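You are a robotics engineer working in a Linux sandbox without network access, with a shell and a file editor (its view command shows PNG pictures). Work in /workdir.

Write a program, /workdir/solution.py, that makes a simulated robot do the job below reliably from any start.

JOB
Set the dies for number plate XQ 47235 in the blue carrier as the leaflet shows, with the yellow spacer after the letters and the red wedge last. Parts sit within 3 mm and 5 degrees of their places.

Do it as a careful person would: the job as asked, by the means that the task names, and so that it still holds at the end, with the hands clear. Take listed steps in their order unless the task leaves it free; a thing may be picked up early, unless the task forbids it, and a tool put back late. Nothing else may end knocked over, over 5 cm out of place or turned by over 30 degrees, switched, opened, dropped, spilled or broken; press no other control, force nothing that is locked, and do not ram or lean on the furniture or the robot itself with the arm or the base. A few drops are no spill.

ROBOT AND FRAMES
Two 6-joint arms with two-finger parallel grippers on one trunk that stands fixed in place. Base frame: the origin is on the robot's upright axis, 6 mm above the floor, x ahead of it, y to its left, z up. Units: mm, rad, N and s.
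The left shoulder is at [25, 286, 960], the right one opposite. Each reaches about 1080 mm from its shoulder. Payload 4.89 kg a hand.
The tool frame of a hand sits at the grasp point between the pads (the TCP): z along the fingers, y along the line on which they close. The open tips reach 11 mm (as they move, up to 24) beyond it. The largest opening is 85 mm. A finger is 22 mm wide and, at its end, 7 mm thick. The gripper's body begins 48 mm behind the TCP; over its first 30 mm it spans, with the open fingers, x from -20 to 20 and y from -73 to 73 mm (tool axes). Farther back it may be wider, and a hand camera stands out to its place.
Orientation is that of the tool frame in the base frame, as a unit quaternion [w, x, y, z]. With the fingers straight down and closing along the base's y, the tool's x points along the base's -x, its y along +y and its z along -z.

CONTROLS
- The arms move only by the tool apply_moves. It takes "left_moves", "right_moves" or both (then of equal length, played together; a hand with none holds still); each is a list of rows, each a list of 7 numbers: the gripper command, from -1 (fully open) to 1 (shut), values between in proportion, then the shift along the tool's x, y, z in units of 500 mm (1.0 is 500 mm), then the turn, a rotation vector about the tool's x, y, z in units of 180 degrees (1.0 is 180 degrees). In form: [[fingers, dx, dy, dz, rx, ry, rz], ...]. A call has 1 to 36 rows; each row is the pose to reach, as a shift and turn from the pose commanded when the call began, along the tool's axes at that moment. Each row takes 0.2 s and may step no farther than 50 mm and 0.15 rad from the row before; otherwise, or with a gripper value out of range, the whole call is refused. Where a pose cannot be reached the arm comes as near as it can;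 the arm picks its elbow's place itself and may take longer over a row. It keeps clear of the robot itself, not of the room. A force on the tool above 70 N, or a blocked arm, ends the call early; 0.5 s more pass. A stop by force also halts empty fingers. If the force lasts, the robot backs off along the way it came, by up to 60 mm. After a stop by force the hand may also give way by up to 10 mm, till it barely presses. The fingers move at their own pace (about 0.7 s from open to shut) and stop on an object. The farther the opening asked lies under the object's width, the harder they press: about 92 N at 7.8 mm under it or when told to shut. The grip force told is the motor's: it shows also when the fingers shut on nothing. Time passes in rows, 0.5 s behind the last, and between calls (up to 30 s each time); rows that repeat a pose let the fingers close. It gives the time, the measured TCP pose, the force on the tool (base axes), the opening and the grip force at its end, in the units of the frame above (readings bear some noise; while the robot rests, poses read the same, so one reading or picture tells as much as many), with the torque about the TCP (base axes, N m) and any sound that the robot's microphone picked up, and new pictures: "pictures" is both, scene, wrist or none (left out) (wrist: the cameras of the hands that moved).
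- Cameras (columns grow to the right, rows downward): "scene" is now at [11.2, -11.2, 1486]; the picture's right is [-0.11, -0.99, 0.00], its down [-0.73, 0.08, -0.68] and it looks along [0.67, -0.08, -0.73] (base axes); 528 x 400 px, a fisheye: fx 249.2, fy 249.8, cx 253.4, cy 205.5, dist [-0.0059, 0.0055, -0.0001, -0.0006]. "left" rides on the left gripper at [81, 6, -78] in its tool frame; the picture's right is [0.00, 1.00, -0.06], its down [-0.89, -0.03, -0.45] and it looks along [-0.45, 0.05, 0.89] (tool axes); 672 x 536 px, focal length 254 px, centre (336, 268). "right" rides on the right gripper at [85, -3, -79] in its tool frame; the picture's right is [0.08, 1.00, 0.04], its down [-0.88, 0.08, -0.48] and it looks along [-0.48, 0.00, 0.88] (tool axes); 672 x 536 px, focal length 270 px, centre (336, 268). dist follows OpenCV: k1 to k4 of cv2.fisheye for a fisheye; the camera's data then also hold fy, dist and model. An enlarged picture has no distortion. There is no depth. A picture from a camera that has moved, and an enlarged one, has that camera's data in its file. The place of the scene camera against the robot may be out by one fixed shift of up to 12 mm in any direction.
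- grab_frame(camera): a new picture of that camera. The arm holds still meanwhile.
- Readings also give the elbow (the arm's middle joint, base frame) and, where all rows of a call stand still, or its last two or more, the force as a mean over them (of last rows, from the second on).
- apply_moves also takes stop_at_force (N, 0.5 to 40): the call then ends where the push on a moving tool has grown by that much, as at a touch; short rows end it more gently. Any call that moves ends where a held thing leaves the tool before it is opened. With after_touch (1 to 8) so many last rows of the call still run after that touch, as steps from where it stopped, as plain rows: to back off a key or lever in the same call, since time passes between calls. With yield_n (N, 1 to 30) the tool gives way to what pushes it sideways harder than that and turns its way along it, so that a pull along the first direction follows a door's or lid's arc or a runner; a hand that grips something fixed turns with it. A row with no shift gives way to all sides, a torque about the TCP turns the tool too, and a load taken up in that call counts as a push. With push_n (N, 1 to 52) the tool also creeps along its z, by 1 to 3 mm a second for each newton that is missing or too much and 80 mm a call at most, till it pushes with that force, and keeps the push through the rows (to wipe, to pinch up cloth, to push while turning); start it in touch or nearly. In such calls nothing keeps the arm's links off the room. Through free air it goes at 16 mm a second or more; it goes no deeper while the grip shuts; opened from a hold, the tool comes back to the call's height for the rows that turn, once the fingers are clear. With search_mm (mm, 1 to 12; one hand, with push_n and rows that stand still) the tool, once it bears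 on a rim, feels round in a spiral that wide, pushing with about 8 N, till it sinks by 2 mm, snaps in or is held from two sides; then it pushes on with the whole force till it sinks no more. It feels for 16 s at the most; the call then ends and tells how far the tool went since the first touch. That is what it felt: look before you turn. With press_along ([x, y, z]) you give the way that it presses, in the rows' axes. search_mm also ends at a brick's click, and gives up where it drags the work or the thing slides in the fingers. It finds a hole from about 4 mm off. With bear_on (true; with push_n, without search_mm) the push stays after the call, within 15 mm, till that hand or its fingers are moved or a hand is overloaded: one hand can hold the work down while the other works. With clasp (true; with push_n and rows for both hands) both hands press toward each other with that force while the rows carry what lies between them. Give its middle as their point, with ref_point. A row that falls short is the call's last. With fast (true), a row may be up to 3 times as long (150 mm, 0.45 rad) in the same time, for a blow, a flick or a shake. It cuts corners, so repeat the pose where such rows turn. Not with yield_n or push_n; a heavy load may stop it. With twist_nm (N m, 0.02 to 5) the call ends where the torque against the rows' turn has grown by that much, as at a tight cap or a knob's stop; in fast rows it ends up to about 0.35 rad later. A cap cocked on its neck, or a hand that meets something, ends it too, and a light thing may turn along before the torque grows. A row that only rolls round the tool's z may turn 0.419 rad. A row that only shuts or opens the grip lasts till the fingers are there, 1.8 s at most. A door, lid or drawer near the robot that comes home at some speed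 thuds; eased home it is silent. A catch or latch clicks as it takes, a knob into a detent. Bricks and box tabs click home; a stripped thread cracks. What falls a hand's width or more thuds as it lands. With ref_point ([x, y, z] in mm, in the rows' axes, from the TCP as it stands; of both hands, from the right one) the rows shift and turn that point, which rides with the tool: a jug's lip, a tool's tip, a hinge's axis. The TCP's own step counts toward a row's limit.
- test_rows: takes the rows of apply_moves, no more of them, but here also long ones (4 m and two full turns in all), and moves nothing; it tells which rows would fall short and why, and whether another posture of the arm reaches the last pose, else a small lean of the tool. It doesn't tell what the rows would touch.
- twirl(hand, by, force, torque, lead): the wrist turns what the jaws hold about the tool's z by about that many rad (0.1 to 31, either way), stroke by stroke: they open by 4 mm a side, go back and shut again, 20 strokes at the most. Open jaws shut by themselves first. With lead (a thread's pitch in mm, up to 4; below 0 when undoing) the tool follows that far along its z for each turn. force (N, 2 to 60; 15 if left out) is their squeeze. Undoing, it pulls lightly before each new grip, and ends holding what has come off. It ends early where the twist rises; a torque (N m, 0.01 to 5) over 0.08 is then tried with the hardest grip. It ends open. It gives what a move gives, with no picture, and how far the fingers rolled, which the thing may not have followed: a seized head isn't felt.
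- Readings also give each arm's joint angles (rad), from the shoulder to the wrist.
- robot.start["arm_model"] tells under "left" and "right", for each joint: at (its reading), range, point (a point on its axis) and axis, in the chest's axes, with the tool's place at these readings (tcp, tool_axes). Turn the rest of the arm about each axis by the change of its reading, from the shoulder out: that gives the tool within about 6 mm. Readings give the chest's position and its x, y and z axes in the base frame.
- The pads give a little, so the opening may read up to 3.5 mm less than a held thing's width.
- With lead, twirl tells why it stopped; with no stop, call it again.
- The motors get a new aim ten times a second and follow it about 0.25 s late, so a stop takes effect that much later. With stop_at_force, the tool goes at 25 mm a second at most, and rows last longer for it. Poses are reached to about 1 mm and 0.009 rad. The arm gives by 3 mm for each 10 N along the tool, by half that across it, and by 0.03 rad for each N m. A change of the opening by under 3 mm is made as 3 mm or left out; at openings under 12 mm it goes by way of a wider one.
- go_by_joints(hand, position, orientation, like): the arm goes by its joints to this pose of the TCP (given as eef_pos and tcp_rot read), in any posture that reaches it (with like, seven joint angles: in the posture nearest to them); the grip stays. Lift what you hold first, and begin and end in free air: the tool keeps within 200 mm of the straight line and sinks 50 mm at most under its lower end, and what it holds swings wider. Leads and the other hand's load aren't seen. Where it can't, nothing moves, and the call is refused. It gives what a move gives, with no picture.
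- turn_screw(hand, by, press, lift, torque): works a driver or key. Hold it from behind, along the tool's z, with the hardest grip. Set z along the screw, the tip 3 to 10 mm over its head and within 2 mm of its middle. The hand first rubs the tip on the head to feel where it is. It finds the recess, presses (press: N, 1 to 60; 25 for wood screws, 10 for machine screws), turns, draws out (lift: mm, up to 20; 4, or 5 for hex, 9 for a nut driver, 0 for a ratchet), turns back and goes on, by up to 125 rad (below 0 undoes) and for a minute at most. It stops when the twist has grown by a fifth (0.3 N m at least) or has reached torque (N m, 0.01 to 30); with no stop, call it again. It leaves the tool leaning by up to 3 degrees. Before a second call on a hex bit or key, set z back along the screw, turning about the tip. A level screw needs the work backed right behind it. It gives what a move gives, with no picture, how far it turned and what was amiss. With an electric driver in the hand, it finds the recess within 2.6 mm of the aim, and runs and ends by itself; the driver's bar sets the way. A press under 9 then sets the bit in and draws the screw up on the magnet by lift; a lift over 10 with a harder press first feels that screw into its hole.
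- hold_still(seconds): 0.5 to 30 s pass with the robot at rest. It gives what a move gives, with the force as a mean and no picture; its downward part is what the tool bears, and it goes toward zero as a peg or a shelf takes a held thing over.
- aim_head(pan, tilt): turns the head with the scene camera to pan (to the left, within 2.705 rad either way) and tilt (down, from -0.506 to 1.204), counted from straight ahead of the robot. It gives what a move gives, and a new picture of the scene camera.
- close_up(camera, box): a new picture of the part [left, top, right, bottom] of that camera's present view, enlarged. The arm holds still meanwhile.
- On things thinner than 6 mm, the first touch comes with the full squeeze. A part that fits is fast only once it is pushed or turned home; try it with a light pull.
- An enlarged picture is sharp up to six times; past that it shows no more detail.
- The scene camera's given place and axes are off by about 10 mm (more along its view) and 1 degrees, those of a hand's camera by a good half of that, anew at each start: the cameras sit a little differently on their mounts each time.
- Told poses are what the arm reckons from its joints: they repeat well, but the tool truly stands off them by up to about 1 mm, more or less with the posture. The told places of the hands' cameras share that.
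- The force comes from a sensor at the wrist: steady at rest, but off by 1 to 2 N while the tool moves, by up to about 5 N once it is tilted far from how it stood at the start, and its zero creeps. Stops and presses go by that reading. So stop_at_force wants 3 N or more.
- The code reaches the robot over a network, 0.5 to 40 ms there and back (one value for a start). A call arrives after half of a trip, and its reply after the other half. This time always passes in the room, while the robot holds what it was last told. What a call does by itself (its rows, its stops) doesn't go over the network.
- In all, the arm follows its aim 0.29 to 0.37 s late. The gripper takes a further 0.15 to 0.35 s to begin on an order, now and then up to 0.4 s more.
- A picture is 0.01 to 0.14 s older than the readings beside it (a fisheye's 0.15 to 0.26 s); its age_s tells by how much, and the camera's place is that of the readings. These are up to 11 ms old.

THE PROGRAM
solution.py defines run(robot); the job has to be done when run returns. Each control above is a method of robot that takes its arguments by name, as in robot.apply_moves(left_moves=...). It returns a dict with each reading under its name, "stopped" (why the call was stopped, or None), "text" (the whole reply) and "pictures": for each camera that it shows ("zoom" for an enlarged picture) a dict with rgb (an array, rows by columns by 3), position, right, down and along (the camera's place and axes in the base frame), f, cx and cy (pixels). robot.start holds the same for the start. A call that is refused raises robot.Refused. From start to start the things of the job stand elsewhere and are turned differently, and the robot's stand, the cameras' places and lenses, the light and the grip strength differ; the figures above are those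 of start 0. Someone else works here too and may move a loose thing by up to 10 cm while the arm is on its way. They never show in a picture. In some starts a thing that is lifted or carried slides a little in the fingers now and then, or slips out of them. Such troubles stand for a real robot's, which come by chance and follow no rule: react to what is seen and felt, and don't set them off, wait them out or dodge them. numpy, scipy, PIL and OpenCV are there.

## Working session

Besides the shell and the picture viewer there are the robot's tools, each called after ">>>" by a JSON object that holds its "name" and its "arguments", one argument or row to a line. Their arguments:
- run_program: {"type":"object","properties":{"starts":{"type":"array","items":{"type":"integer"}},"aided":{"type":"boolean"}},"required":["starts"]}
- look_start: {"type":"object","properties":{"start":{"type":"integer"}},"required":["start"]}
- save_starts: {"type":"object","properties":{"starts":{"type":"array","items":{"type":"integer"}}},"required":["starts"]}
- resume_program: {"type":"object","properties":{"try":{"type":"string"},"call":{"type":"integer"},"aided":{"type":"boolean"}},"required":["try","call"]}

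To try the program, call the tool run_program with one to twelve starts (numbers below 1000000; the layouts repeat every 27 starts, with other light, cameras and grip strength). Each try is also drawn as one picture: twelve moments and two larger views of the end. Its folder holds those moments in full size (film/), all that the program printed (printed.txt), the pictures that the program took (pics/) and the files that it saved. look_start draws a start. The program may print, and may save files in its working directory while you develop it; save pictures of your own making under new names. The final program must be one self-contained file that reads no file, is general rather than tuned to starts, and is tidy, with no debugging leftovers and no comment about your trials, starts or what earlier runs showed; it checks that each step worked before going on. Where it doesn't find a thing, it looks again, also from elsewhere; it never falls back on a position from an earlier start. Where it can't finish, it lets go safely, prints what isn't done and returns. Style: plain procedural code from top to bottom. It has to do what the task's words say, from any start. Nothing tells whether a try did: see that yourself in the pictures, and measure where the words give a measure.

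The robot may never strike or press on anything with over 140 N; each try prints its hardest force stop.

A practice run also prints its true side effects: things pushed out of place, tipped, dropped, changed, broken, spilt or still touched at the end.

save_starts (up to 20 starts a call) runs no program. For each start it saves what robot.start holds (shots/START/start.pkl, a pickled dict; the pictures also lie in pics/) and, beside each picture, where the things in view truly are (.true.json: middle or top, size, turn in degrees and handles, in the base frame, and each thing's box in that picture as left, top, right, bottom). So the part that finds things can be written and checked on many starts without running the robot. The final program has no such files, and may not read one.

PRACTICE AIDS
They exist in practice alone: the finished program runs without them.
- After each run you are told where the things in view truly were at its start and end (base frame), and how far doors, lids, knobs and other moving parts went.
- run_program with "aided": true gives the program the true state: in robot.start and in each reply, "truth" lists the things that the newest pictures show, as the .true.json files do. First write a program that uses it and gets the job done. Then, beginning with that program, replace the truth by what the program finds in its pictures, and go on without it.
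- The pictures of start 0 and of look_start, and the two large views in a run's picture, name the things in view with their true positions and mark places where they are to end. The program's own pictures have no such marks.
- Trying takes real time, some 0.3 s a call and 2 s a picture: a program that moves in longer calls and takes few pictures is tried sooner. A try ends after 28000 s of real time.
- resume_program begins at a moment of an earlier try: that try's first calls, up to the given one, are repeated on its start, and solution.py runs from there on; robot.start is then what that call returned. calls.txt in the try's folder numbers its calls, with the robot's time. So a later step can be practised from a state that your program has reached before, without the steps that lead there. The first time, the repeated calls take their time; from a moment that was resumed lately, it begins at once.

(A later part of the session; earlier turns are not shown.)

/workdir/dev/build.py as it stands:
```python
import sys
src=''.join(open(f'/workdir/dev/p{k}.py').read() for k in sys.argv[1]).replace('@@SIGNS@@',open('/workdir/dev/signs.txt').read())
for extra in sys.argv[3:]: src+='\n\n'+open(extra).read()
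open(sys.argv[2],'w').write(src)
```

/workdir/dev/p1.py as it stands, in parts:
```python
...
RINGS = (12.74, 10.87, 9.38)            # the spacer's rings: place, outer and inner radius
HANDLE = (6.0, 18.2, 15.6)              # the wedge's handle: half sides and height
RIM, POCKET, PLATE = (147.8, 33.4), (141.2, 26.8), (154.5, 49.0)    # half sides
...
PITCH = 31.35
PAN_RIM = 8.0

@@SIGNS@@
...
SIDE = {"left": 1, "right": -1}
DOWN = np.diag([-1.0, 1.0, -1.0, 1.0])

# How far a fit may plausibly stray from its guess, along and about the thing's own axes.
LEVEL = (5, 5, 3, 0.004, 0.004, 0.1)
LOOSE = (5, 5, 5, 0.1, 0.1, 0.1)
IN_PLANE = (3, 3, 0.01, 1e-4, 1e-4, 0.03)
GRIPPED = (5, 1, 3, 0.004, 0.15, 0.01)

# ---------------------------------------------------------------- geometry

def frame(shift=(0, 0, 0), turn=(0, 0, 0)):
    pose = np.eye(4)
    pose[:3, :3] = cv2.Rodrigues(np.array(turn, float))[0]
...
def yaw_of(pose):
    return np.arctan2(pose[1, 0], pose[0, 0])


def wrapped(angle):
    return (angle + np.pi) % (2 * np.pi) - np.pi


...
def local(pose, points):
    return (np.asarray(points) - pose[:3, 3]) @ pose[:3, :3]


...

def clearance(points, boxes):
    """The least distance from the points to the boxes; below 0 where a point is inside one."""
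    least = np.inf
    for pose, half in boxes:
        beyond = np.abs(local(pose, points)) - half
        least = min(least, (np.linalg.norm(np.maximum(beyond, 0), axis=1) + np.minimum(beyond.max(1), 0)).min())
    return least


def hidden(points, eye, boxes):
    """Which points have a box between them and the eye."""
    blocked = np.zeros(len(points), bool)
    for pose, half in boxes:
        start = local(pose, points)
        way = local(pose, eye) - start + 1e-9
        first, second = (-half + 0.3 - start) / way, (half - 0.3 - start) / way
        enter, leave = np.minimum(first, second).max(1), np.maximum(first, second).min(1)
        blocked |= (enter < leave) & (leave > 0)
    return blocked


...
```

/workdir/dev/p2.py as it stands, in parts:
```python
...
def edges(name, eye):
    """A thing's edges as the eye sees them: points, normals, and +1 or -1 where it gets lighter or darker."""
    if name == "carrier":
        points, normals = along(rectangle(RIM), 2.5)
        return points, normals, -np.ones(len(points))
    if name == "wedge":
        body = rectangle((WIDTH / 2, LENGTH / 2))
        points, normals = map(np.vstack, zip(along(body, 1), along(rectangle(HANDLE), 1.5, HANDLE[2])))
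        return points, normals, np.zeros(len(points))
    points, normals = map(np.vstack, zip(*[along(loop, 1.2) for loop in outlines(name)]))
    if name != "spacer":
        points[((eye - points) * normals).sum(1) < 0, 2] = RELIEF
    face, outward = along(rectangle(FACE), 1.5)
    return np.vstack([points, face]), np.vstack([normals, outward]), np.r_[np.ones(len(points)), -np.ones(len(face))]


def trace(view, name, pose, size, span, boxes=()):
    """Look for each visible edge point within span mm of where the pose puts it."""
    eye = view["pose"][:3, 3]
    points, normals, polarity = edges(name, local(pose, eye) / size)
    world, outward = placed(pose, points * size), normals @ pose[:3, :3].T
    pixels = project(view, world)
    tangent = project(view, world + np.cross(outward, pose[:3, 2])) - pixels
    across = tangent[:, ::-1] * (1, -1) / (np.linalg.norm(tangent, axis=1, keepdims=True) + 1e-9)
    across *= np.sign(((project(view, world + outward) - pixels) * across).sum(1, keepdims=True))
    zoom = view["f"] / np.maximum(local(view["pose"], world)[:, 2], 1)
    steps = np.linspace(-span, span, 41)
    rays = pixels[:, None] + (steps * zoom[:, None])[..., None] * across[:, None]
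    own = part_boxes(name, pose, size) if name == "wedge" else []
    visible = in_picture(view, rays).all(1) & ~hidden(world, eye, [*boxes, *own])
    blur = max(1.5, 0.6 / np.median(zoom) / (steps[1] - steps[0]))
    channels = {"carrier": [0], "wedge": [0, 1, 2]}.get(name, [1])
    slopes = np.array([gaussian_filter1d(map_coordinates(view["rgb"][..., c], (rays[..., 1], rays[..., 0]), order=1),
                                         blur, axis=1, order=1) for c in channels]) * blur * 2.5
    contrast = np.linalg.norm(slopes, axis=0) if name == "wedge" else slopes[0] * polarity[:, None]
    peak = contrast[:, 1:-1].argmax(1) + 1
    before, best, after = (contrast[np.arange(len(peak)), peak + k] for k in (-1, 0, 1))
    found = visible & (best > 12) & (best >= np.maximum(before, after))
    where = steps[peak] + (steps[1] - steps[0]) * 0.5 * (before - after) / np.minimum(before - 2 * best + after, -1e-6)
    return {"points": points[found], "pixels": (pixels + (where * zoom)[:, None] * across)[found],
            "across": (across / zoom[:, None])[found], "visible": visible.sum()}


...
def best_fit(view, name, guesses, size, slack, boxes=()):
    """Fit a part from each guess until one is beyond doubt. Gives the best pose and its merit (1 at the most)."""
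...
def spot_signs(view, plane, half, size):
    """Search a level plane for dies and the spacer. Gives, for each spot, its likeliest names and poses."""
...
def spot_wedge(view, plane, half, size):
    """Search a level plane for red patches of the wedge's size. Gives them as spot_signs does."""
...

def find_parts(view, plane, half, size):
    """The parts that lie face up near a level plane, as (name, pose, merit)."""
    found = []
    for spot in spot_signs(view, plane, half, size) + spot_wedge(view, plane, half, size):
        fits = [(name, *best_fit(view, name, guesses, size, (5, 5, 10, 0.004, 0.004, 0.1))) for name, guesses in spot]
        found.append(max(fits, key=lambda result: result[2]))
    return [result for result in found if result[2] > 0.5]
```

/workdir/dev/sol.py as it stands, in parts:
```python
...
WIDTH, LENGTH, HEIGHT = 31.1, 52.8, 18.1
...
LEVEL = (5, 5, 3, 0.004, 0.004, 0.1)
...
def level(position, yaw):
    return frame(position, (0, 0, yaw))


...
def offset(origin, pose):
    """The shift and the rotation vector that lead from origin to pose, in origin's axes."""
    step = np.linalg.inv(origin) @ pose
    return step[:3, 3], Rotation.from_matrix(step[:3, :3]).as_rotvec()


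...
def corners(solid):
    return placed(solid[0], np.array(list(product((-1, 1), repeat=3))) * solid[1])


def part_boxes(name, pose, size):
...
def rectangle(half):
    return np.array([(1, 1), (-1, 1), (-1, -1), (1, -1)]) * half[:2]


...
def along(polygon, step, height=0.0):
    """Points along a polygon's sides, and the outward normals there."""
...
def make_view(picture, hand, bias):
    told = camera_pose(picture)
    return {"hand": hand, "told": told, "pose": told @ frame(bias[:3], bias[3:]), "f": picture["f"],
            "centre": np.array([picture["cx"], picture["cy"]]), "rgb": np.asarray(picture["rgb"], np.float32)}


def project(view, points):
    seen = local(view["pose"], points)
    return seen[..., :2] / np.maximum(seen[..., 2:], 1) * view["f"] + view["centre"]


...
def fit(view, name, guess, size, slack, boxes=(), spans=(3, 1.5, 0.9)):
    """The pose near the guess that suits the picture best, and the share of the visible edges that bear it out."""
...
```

View /tmp/w.png

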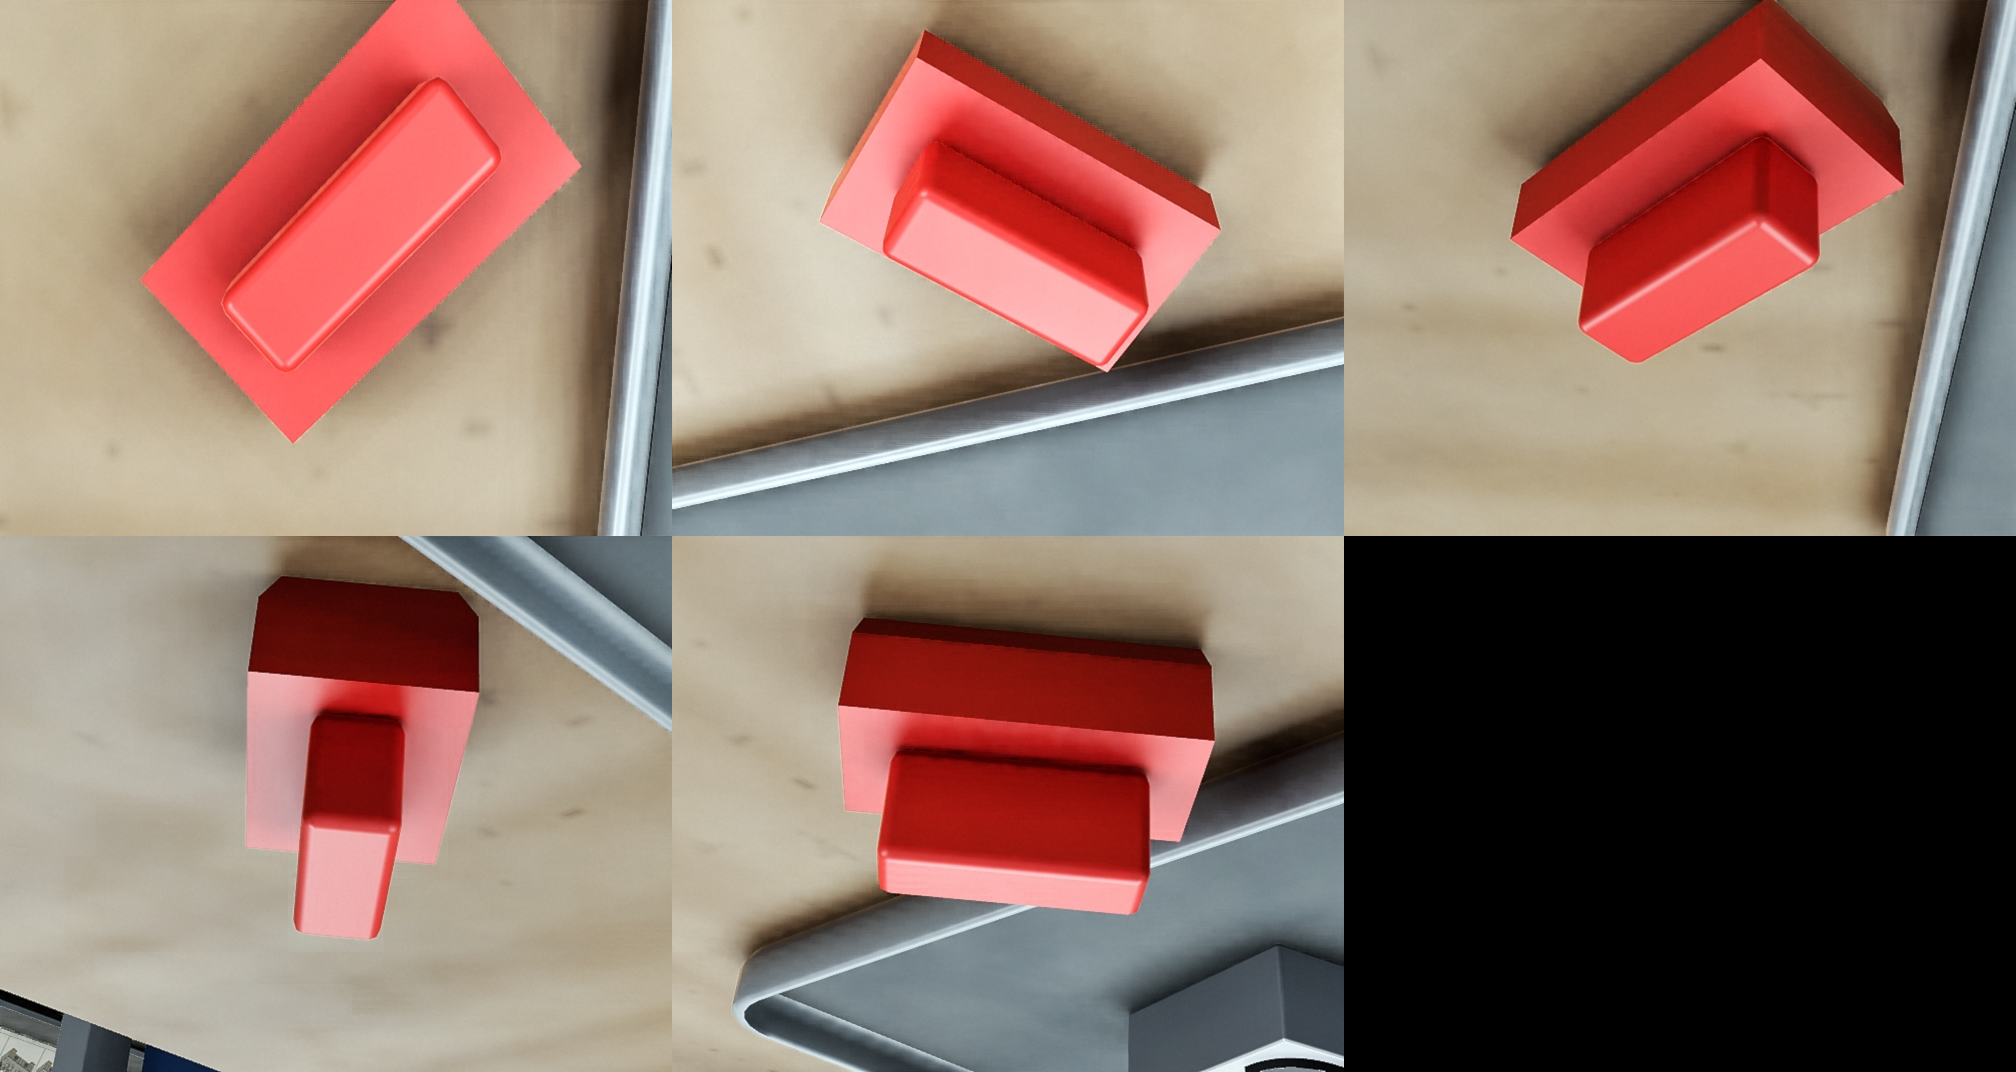

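```bash
cd /workdir; cat > dev/t2.py <<'E'
import sys,pickle,time;sys.path.insert(0,'dev')
from sol import *
import sol
np.set_printoptions(suppress=True,precision=2)
D=pickle.load(open('runs/005_start0/D.pkl','rb'))[90:93]+pickle.load(open('runs/006_start0/D.pkl','rb'))
x=np.load('dev/x0.npy'); poses=pickle.load(open('dev/poses0.pkl','rb'))
d=x[12:18].copy(); d[3:]/=200
V=[make_view(c,'right',d) for c in D]
y=poses['locking wedge'][0]; G=level(y[:3],y[3]); print(poses['locking wedge'])
# corner points by hand (pixels in montage)
ims=[]
def E(name,eye):
    p,n=along(rectangle((WIDTH/2,LENGTH/2)),1); return p,n,np.zeros(len(p))
sol.edges=E
for v in V:
    p,sh=fit(v,'wedge',G,1,LEVEL); o=offset(G,p); print(o[0],np.degrees(o[1]),sh)
    im=v['rgb'].astype(np.uint8).copy()
    for s in part_boxes('wedge',p,1):
        C=project(v,corners(s))
        for i in range(8):
            for j in range(i):
                if bin(i^j).count('1')==1: cv2.line(im,tuple(np.int32(C[i]*16)),tuple(np.int32(C[j]*16)),(0,255,0),1,cv2.LINE_AA,4)
    ims.append(im)
ims.append(ims[0]*0)
cv2.imwrite('/tmp/w.png',np.vstack([np.hstack(ims[:3]),np.hstack(ims[3:])])[...,::-1])
E
python3 dev/t2.py
```

```text
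[array([ 871.61, -370.37,  751.76,   -2.29]), array([ 871.47, -370.25,  751.76,   -2.29]), array([ 871.51, -370.38,  751.76,   -2.29])]
[0.03 0.02 0.23] [-0.07 -0.01 -0.05] 1.0
[ 0.19 -0.31  0.17] [ 0.05 -0.09 -0.06] 0.9529411764705882
[ 0.12 -0.19 -0.08] [-0.04 -0.07 -0.09] 0.9831932773109243
[ 0.14 -0.37  0.15] [ 0.01 -0.14 -0.17] 0.9871794871794872
[ 0.09 -0.14 -0.28] [ 0.09 -0.01 -0.08] 0.9846153846153847
```

View /tmp/w.png

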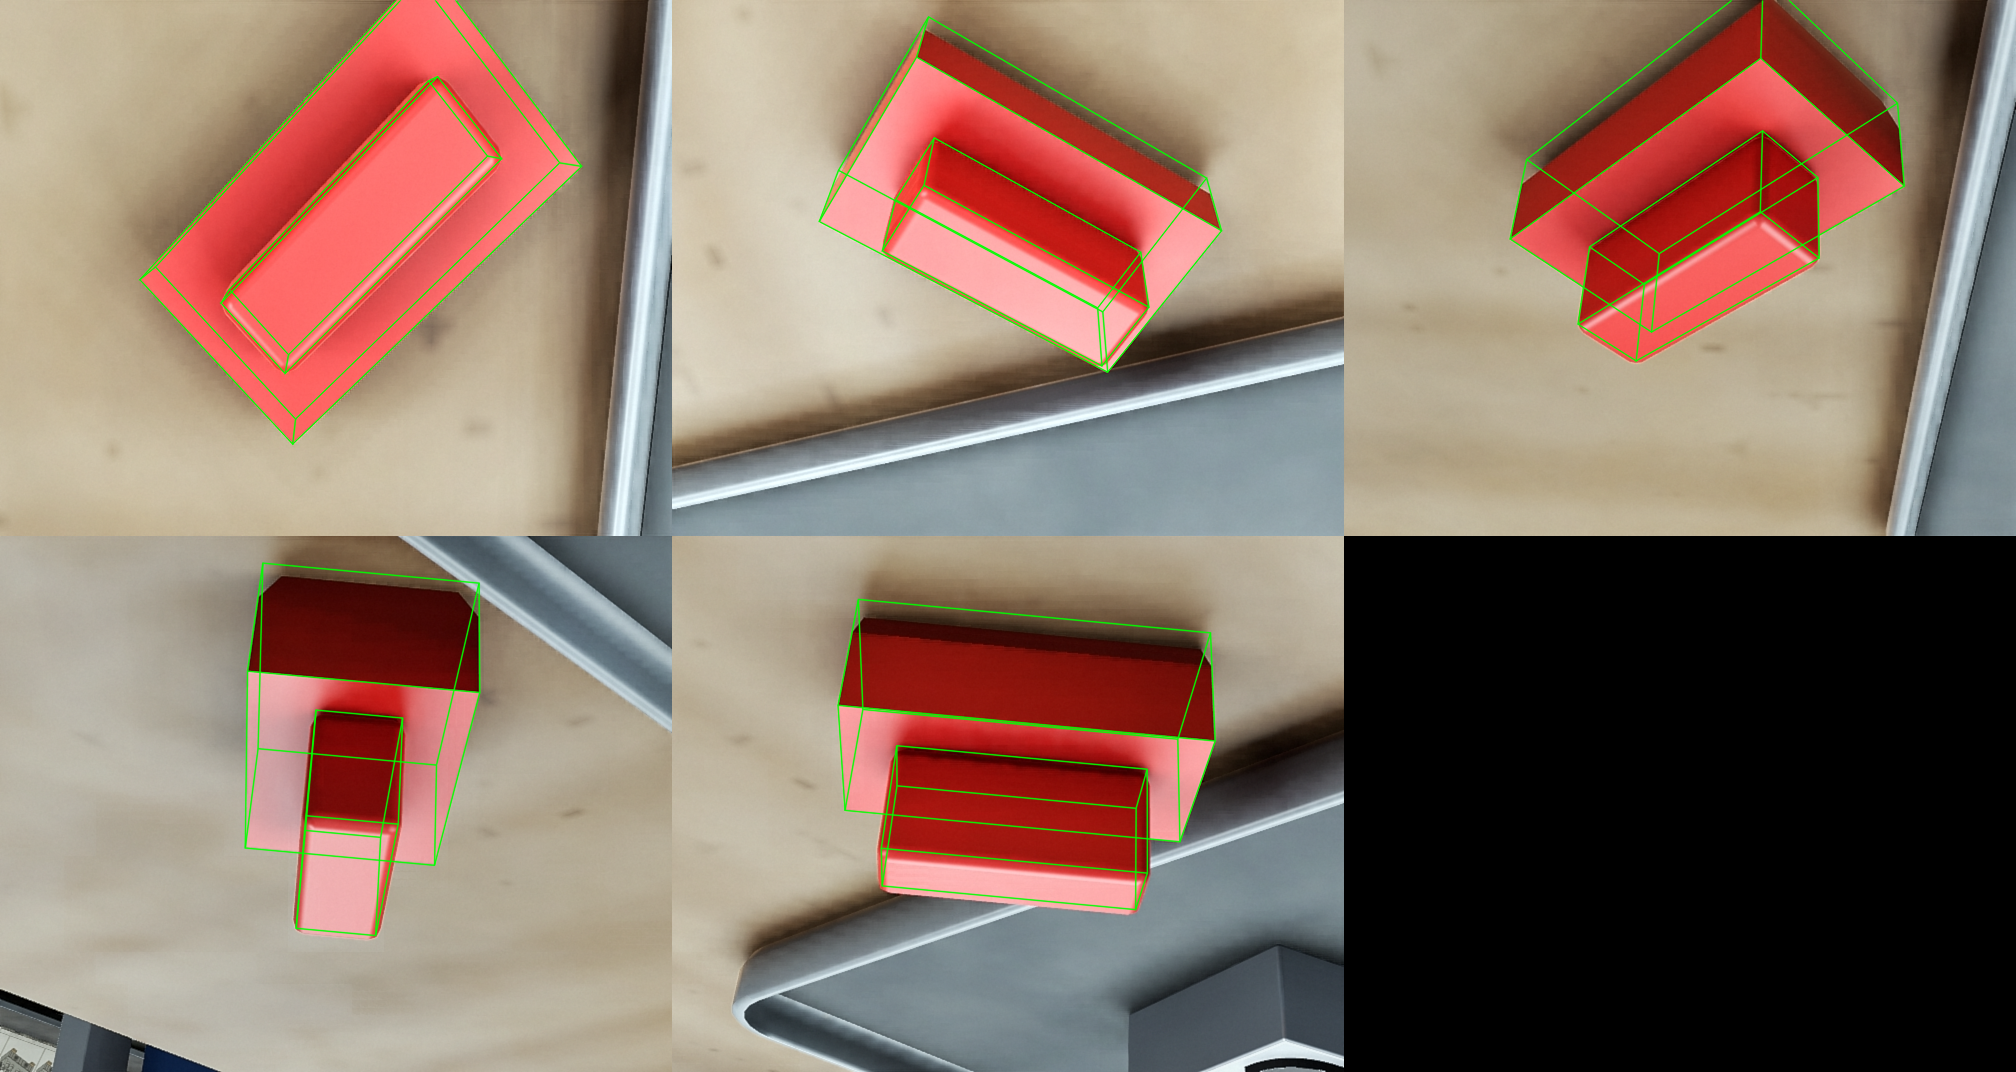

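```bash
cd /workdir; python3 - <<'E'
import re
p=open('dev/p1.py').read()
p=p.replace("HANDLE = (6.0, 18.2, 15.6) ","HANDLE = (6.4, 18.6, 16.3) ")
a=p.index("def clearance(");b=p.index("def hidden(")
p=p[:a]+'''def clearance(first, second):
    """A lower bound of the gap between two sets of boxes; below 0 where two of them may overlap."""
    (poses, halves), (others, other_halves) = (map(np.array, zip(*boxes)) for boxes in (first, second))
    between = others[None, :, :3, 3] - poses[:, None, :3, 3]
    cosines = np.abs(np.einsum("aki,bkj->abij", poses[:, :3, :3], others[:, :3, :3]))
    ours = (np.abs(np.einsum("abk,aki->abi", between, poses[:, :3, :3])) - halves[:, None]
            - np.einsum("abij,bj->abi", cosines, other_halves))
    theirs = (np.abs(np.einsum("abk,bkj->abj", between, others[:, :3, :3])) - other_halves
              - np.einsum("abij,ai->abj", cosines, halves))
    return np.maximum(ours, theirs).max(2).min()


'''+p[b:]
p=p.replace('''PAN_RIM = 8.0
''','''PAN_RIM, PAN_FLOOR = 8.0, 5.0           # the pan's rim over its floor, and its floor over the bench
''')
p=p.replace('''DOWN = np.diag([-1.0, 1.0, -1.0, 1.0])
''','''DOWN = np.diag([-1.0, 1.0, -1.0, 1.0])

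BENCH = (800.0, 0.0, 760.0)             # where the search for the carrier begins
HOVER = 45.0                            # a hand looks at a part from this far over its grip
CARRY = 25.0                            # a carried part's foot stays this far over the carrier's rim
''')
p=p.replace('''LOOSE = (5, 5, 5, 0.1, 0.1, 0.1)''','''LOOSE = (5, 5, 10, 0.1, 0.1, 0.1)''')
p=p.replace('''

# ---------------------------------------------------------------- geometry
''','''

class Trouble(Exception):
    """A step did not work."""


# ---------------------------------------------------------------- geometry
''')
p=p.replace('''def wrapped(angle):''','''def slope_of(pose):
    return np.arccos(min(pose[2, 2], 1))


def wrapped(angle):''')
open('dev/p1.py','w').write(p)

p=open('dev/p2.py').read()
a=p.index('    if name == "carrier":\n        points, normals = along(rectangle(RIM)');b=p.index('    points, normals = map(np.vstack, zip(*[along(loop, 1.2)')
p=p[:a]+'''    if name in ("carrier", "wedge"):
        points, normals = along(rectangle(RIM), 2) if name == "carrier" else along(rectangle((WIDTH, LENGTH)) / 2, 1)
        return points, normals, -np.ones(len(points))
'''+p[b:]
a=p.index('    channels = {"carrier"');b=p.index('    peak = contrast[:, 1:-1]')
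p=p[:a]+'''    grey = view["rgb"] @ np.float32({"carrier": (1, 0, 0), "wedge": (1.4, -0.7, 0)}.get(name, (0, 1, 0)))
    profiles = map_coordinates(grey, (rays[..., 1], rays[..., 0]), order=1)
    contrast = gaussian_filter1d(profiles, blur, axis=1, order=1) * blur * 2.5 * polarity[:, None]
'''+p[b:]
p=p.replace('''    own = part_boxes(name, pose, size) if name == "wedge" else []''','''    own = part_boxes(name, pose, size)[1:] if name == "wedge" else []''')
a=p.index('def find_parts(')
p=p[:a]+'''def fit_lying(view, name, guesses, size, boxes=()):
    """As best_fit, for a part that lies free: it is taken as level unless it clearly slopes."""
    pose, merit = best_fit(view, name, guesses, size, LOOSE, boxes)
    if merit > 0.6 and slope_of(pose) < 0.07:
        return best_fit(view, name, [level(pose[:3, 3], yaw_of(pose))], size, LEVEL, boxes)
    return pose, merit


def find_parts(view, plane, half, size):
    """The parts that lie face up near a level plane, as (name, pose, merit)."""
    found = []
    for spot in spot_signs(view, plane, half, size) + spot_wedge(view, plane, half, size):
        fits = [(name, *fit_lying(view, name, guesses, size)) for name, guesses in spot]
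        found.append(max(fits, key=lambda result: result[2]))
    return [(name, pose, merit) for name, pose, merit in found
            if merit > 0.87 and -15 < local(plane, pose[:3, 3])[2] < 50]


'''
open('dev/p2.py','w').write(p)
E
python3 dev/build.py 12 dev/sol.py; python3 dev/t1.py | tail -40
python3 - <<'E'
import json,glob,numpy as np
for s in range(20):
    T={}
    for f in glob.glob(f'/workdir/shots/{s}/pics/*.true.json'):
        for t in json.load(open(f))['things']: T[t['name']]=t
    c=T['die carrier'];p=T['die pan'];a=np.radians(c['yaw']);R=np.array([[np.cos(a),-np.sin(a)],[np.sin(a),np.cos(a)]])
    print(s,c['size'],p['size'],p['yaw']-c['yaw'],np.round((np.array(p['centre'][:2])-c['centre'][:2])@R),c['foot_top_z'],p['foot_top_z'],T['letter x die']['size'],T['locking wedge']['size'],len(T))
E
```

```text
2 [-0.06 -0.18  0.18] [-0.23  0.24 -0.1 ] z 753.23 share 0.98 like 0.97 0.02s flip 0.49
3 [0.07 0.14 0.65] [ 0.9  -0.34 -0.09] z 758.79 share 1.00 like 0.99 0.02s flip 0.79
3 [ 0.13 -0.05 -0.22] [0.02 0.04 0.  ] z 757.92 share 0.99 like 0.98 0.02s flip 0.78
3 [0.09 0.27 0.29] [ 0.12 -0.07 -0.05] z 758.43 share 0.98 like 0.96 0.02s flip 0.79
5 [ 0.07 -0.2   0.65] [-0.54 -0.2   0.04] z 758.05 share 0.99 like 0.98 0.02s flip 0.52
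5 [-0.23 -0.19  0.56] [ 0.01 -0.17 -0.04] z 757.96 share 0.98 like 0.96 0.02s flip 0.60
5 [ 0.12 -0.4   0.38] [ 0.    0.35 -0.03] z 757.77 share 0.98 like 0.96 0.02s flip 0.55
K [-0.02 -0.02  0.55] [-0.57  0.57  0.  ] z 757.98 share 1.00 like 0.98 0.02s flip 0.41
K [-0.12 -0.04  0.26] [ 0.09 -0.13  0.03] z 757.68 share 0.98 like 0.95 0.02s flip 0.48
K [-0.04 -0.26  0.24] [0.25 0.23 0.03] z 757.67 share 0.97 like 0.98 0.02s flip 0.47
1 [ 0.03  0.02 -0.03] [-0.42  0.85 -0.  ] z 757.83 share 1.00 like 0.98 0.02s flip 0.51
1 [ 0.09 -0.03 -0.12] [ 0.17 -0.24  0.1 ] z 757.74 share 1.00 like 0.96 0.02s flip 0.55
1 [ 0.05  0.15 -0.18] [0.22 0.21 0.07] z 757.68 share 1.00 like 0.99 0.02s flip 0.57
8 [-0.    0.02  0.47] [-1.51 -0.87  0.02] z 758.83 share 1.00 like 0.99 0.02s flip 0.59
8 [-0.32  0.08 -0.54] [ 0.03  0.06 -0.03] z 757.82 share 1.00 like 0.97 0.02s flip 0.62
8 [ 0.02  0.04 -0.02] [-0.08  0.09  0.02] z 758.33 share 0.97 like 0.96 0.02s flip 0.60
spacer [ 0.08 -0.09  0.79] [ 0.53 -0.01 -0.18] z 758.08 share 0.95 like 1.00 0.03s flip 0.95
spacer [-0.04  0.45  1.37] [0.96 0.07 0.12] z 758.65 share 0.99 like 0.99 0.03s flip 0.99
spacer [0.   0.03 0.52] [ 0.34 -0.21 -0.32] z 757.81 share 0.91 like 0.99 0.03s flip 0.91
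wedge [0.03 0.   0.23] [ 0.37  0.71 -0.04] z 751.99 share 1.00 like 1.00 0.02s flip 1.00
wedge [1.08 0.97 2.31] [-0.72 -0.94  0.22] z 754.08 share 0.96 like 0.88 0.02s flip 0.96
wedge [ 0.33 -0.39  0.4 ] [-0.05 -0.09  0.02] z 752.17 share 1.00 like 0.91 0.02s flip 1.00
Q [863.1  135.03 758.44] 141.9 0.97
4 [845.44 375.99 759.2 ] -141.2 0.96
1 [777.17 292.21 757.91] -83.6 0.98
5 [879.12  32.44 759.61] -114.5 0.98
K [694.64 283.33 757.53] -83.8 0.97
8 [ 827.12 -145.46  756.84] -83.2 0.95
2.3656184673309326
Q [864.03 134.93 757.49] 142.0 0.96
5 [880.22  31.72 758.13] -114.6 0.98
K [695.05 281.96 758.23] -83.7 0.95
2.3931071758270264
4 [846.08 374.19 759.05] -140.8 0.95
1 [777.93 292.   757.42] -83.8 0.96
Q [863.95 134.84 757.77] 141.9 0.98
7 [743.63 376.53 760.16] 43.8 0.96
5 [881.06  32.05 757.22] -114.4 0.99
K [695.72 281.22 758.73] -83.8 0.96
2.338733196258545
0 [309.0, 98.0, 20.0] [821.0, 332.0, 13.0] 0.0 [ 1. 29.] [739.0, 759.0] [734.0, 747.0] [31.0, 53.0, 21.0] [31.0, 53.0, 34.0] 13
1 [308.0, 98.0, 20.0] [812.0, 334.0, 12.0] 0.0 [-0. 30.] [736.0, 756.0] [732.0, 744.0] [31.0, 53.0, 21.0] [31.0, 53.0, 34.0] 13Traceback (most recent call last):
  File "<stdin>", line 6, in <module>
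KeyError: 'die pan'
```

```bash
cd /workdir; cat > dev/truth.py <<'E'
import json,glob,numpy as np
NAMES={'X':'letter x die','Q':'letter q die','4':'figure four die','7':'figure seven die','2':'figure two die','3':'figure three die','5':'figure five die','K':'letter k die','1':'figure one die','8':'figure eight die','spacer':'seal spacer','wedge':'locking wedge'}
def load(s):
    T={}
    for f in glob.glob(f'/workdir/shots/{s}/pics/*.true.json'):
        for t in json.load(open(f))['things']: T[t['name']]=t
    return T
E
python3 - <<'E'
import sys;sys.path.insert(0,'dev')
from truth import *
for s in range(20):
    T=load(s)
    c=T['die carrier'];a=np.radians(c['yaw']);R=np.array([[np.cos(a),-np.sin(a)],[np.sin(a),np.cos(a)]])
    p=T.get('die pan')
    print(s,c['size'],c['foot_top_z'],p and (p['size'],p['yaw']-c['yaw'],np.round((np.array(p['centre'][:2])-c['centre'][:2])@R),p['foot_top_z']),[n for n in NAMES if NAMES[n] not in T],[n for n in T if n not in NAMES.values()])
E
```

```text
0 [309.0, 98.0, 20.0] [739.0, 759.0] ([821.0, 332.0, 13.0], 0.0, array([ 1., 29.]), [734.0, 747.0]) ['8'] ['die carrier', 'die pan']
1 [308.0, 98.0, 20.0] [736.0, 756.0] ([812.0, 334.0, 12.0], 0.0, array([-0., 30.]), [732.0, 744.0]) ['8'] ['die carrier', 'die pan']
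2 [308.0, 98.0, 20.0] [740.0, 759.0] None [] ['die carrier']
3 [321.0, 102.0, 21.0] [737.0, 757.0] ([832.0, 314.0, 12.0], 0.0, array([ 0., 27.]), [732.0, 744.0]) ['8'] ['die carrier', 'die pan']
4 [311.0, 99.0, 20.0] [739.0, 759.0] ([821.0, 323.0, 12.0], 0.0, array([ 1., 28.]), [735.0, 747.0]) ['1'] ['die carrier', 'die pan']
5 [304.0, 97.0, 19.0] [740.0, 760.0] ([809.0, 335.0, 12.0], 0.0, array([ 0., 30.]), [735.0, 748.0]) [] ['die carrier', 'die pan']Traceback (most recent call last):
  File "<stdin>", line 5, in <module>
KeyError: 'die carrier'
```

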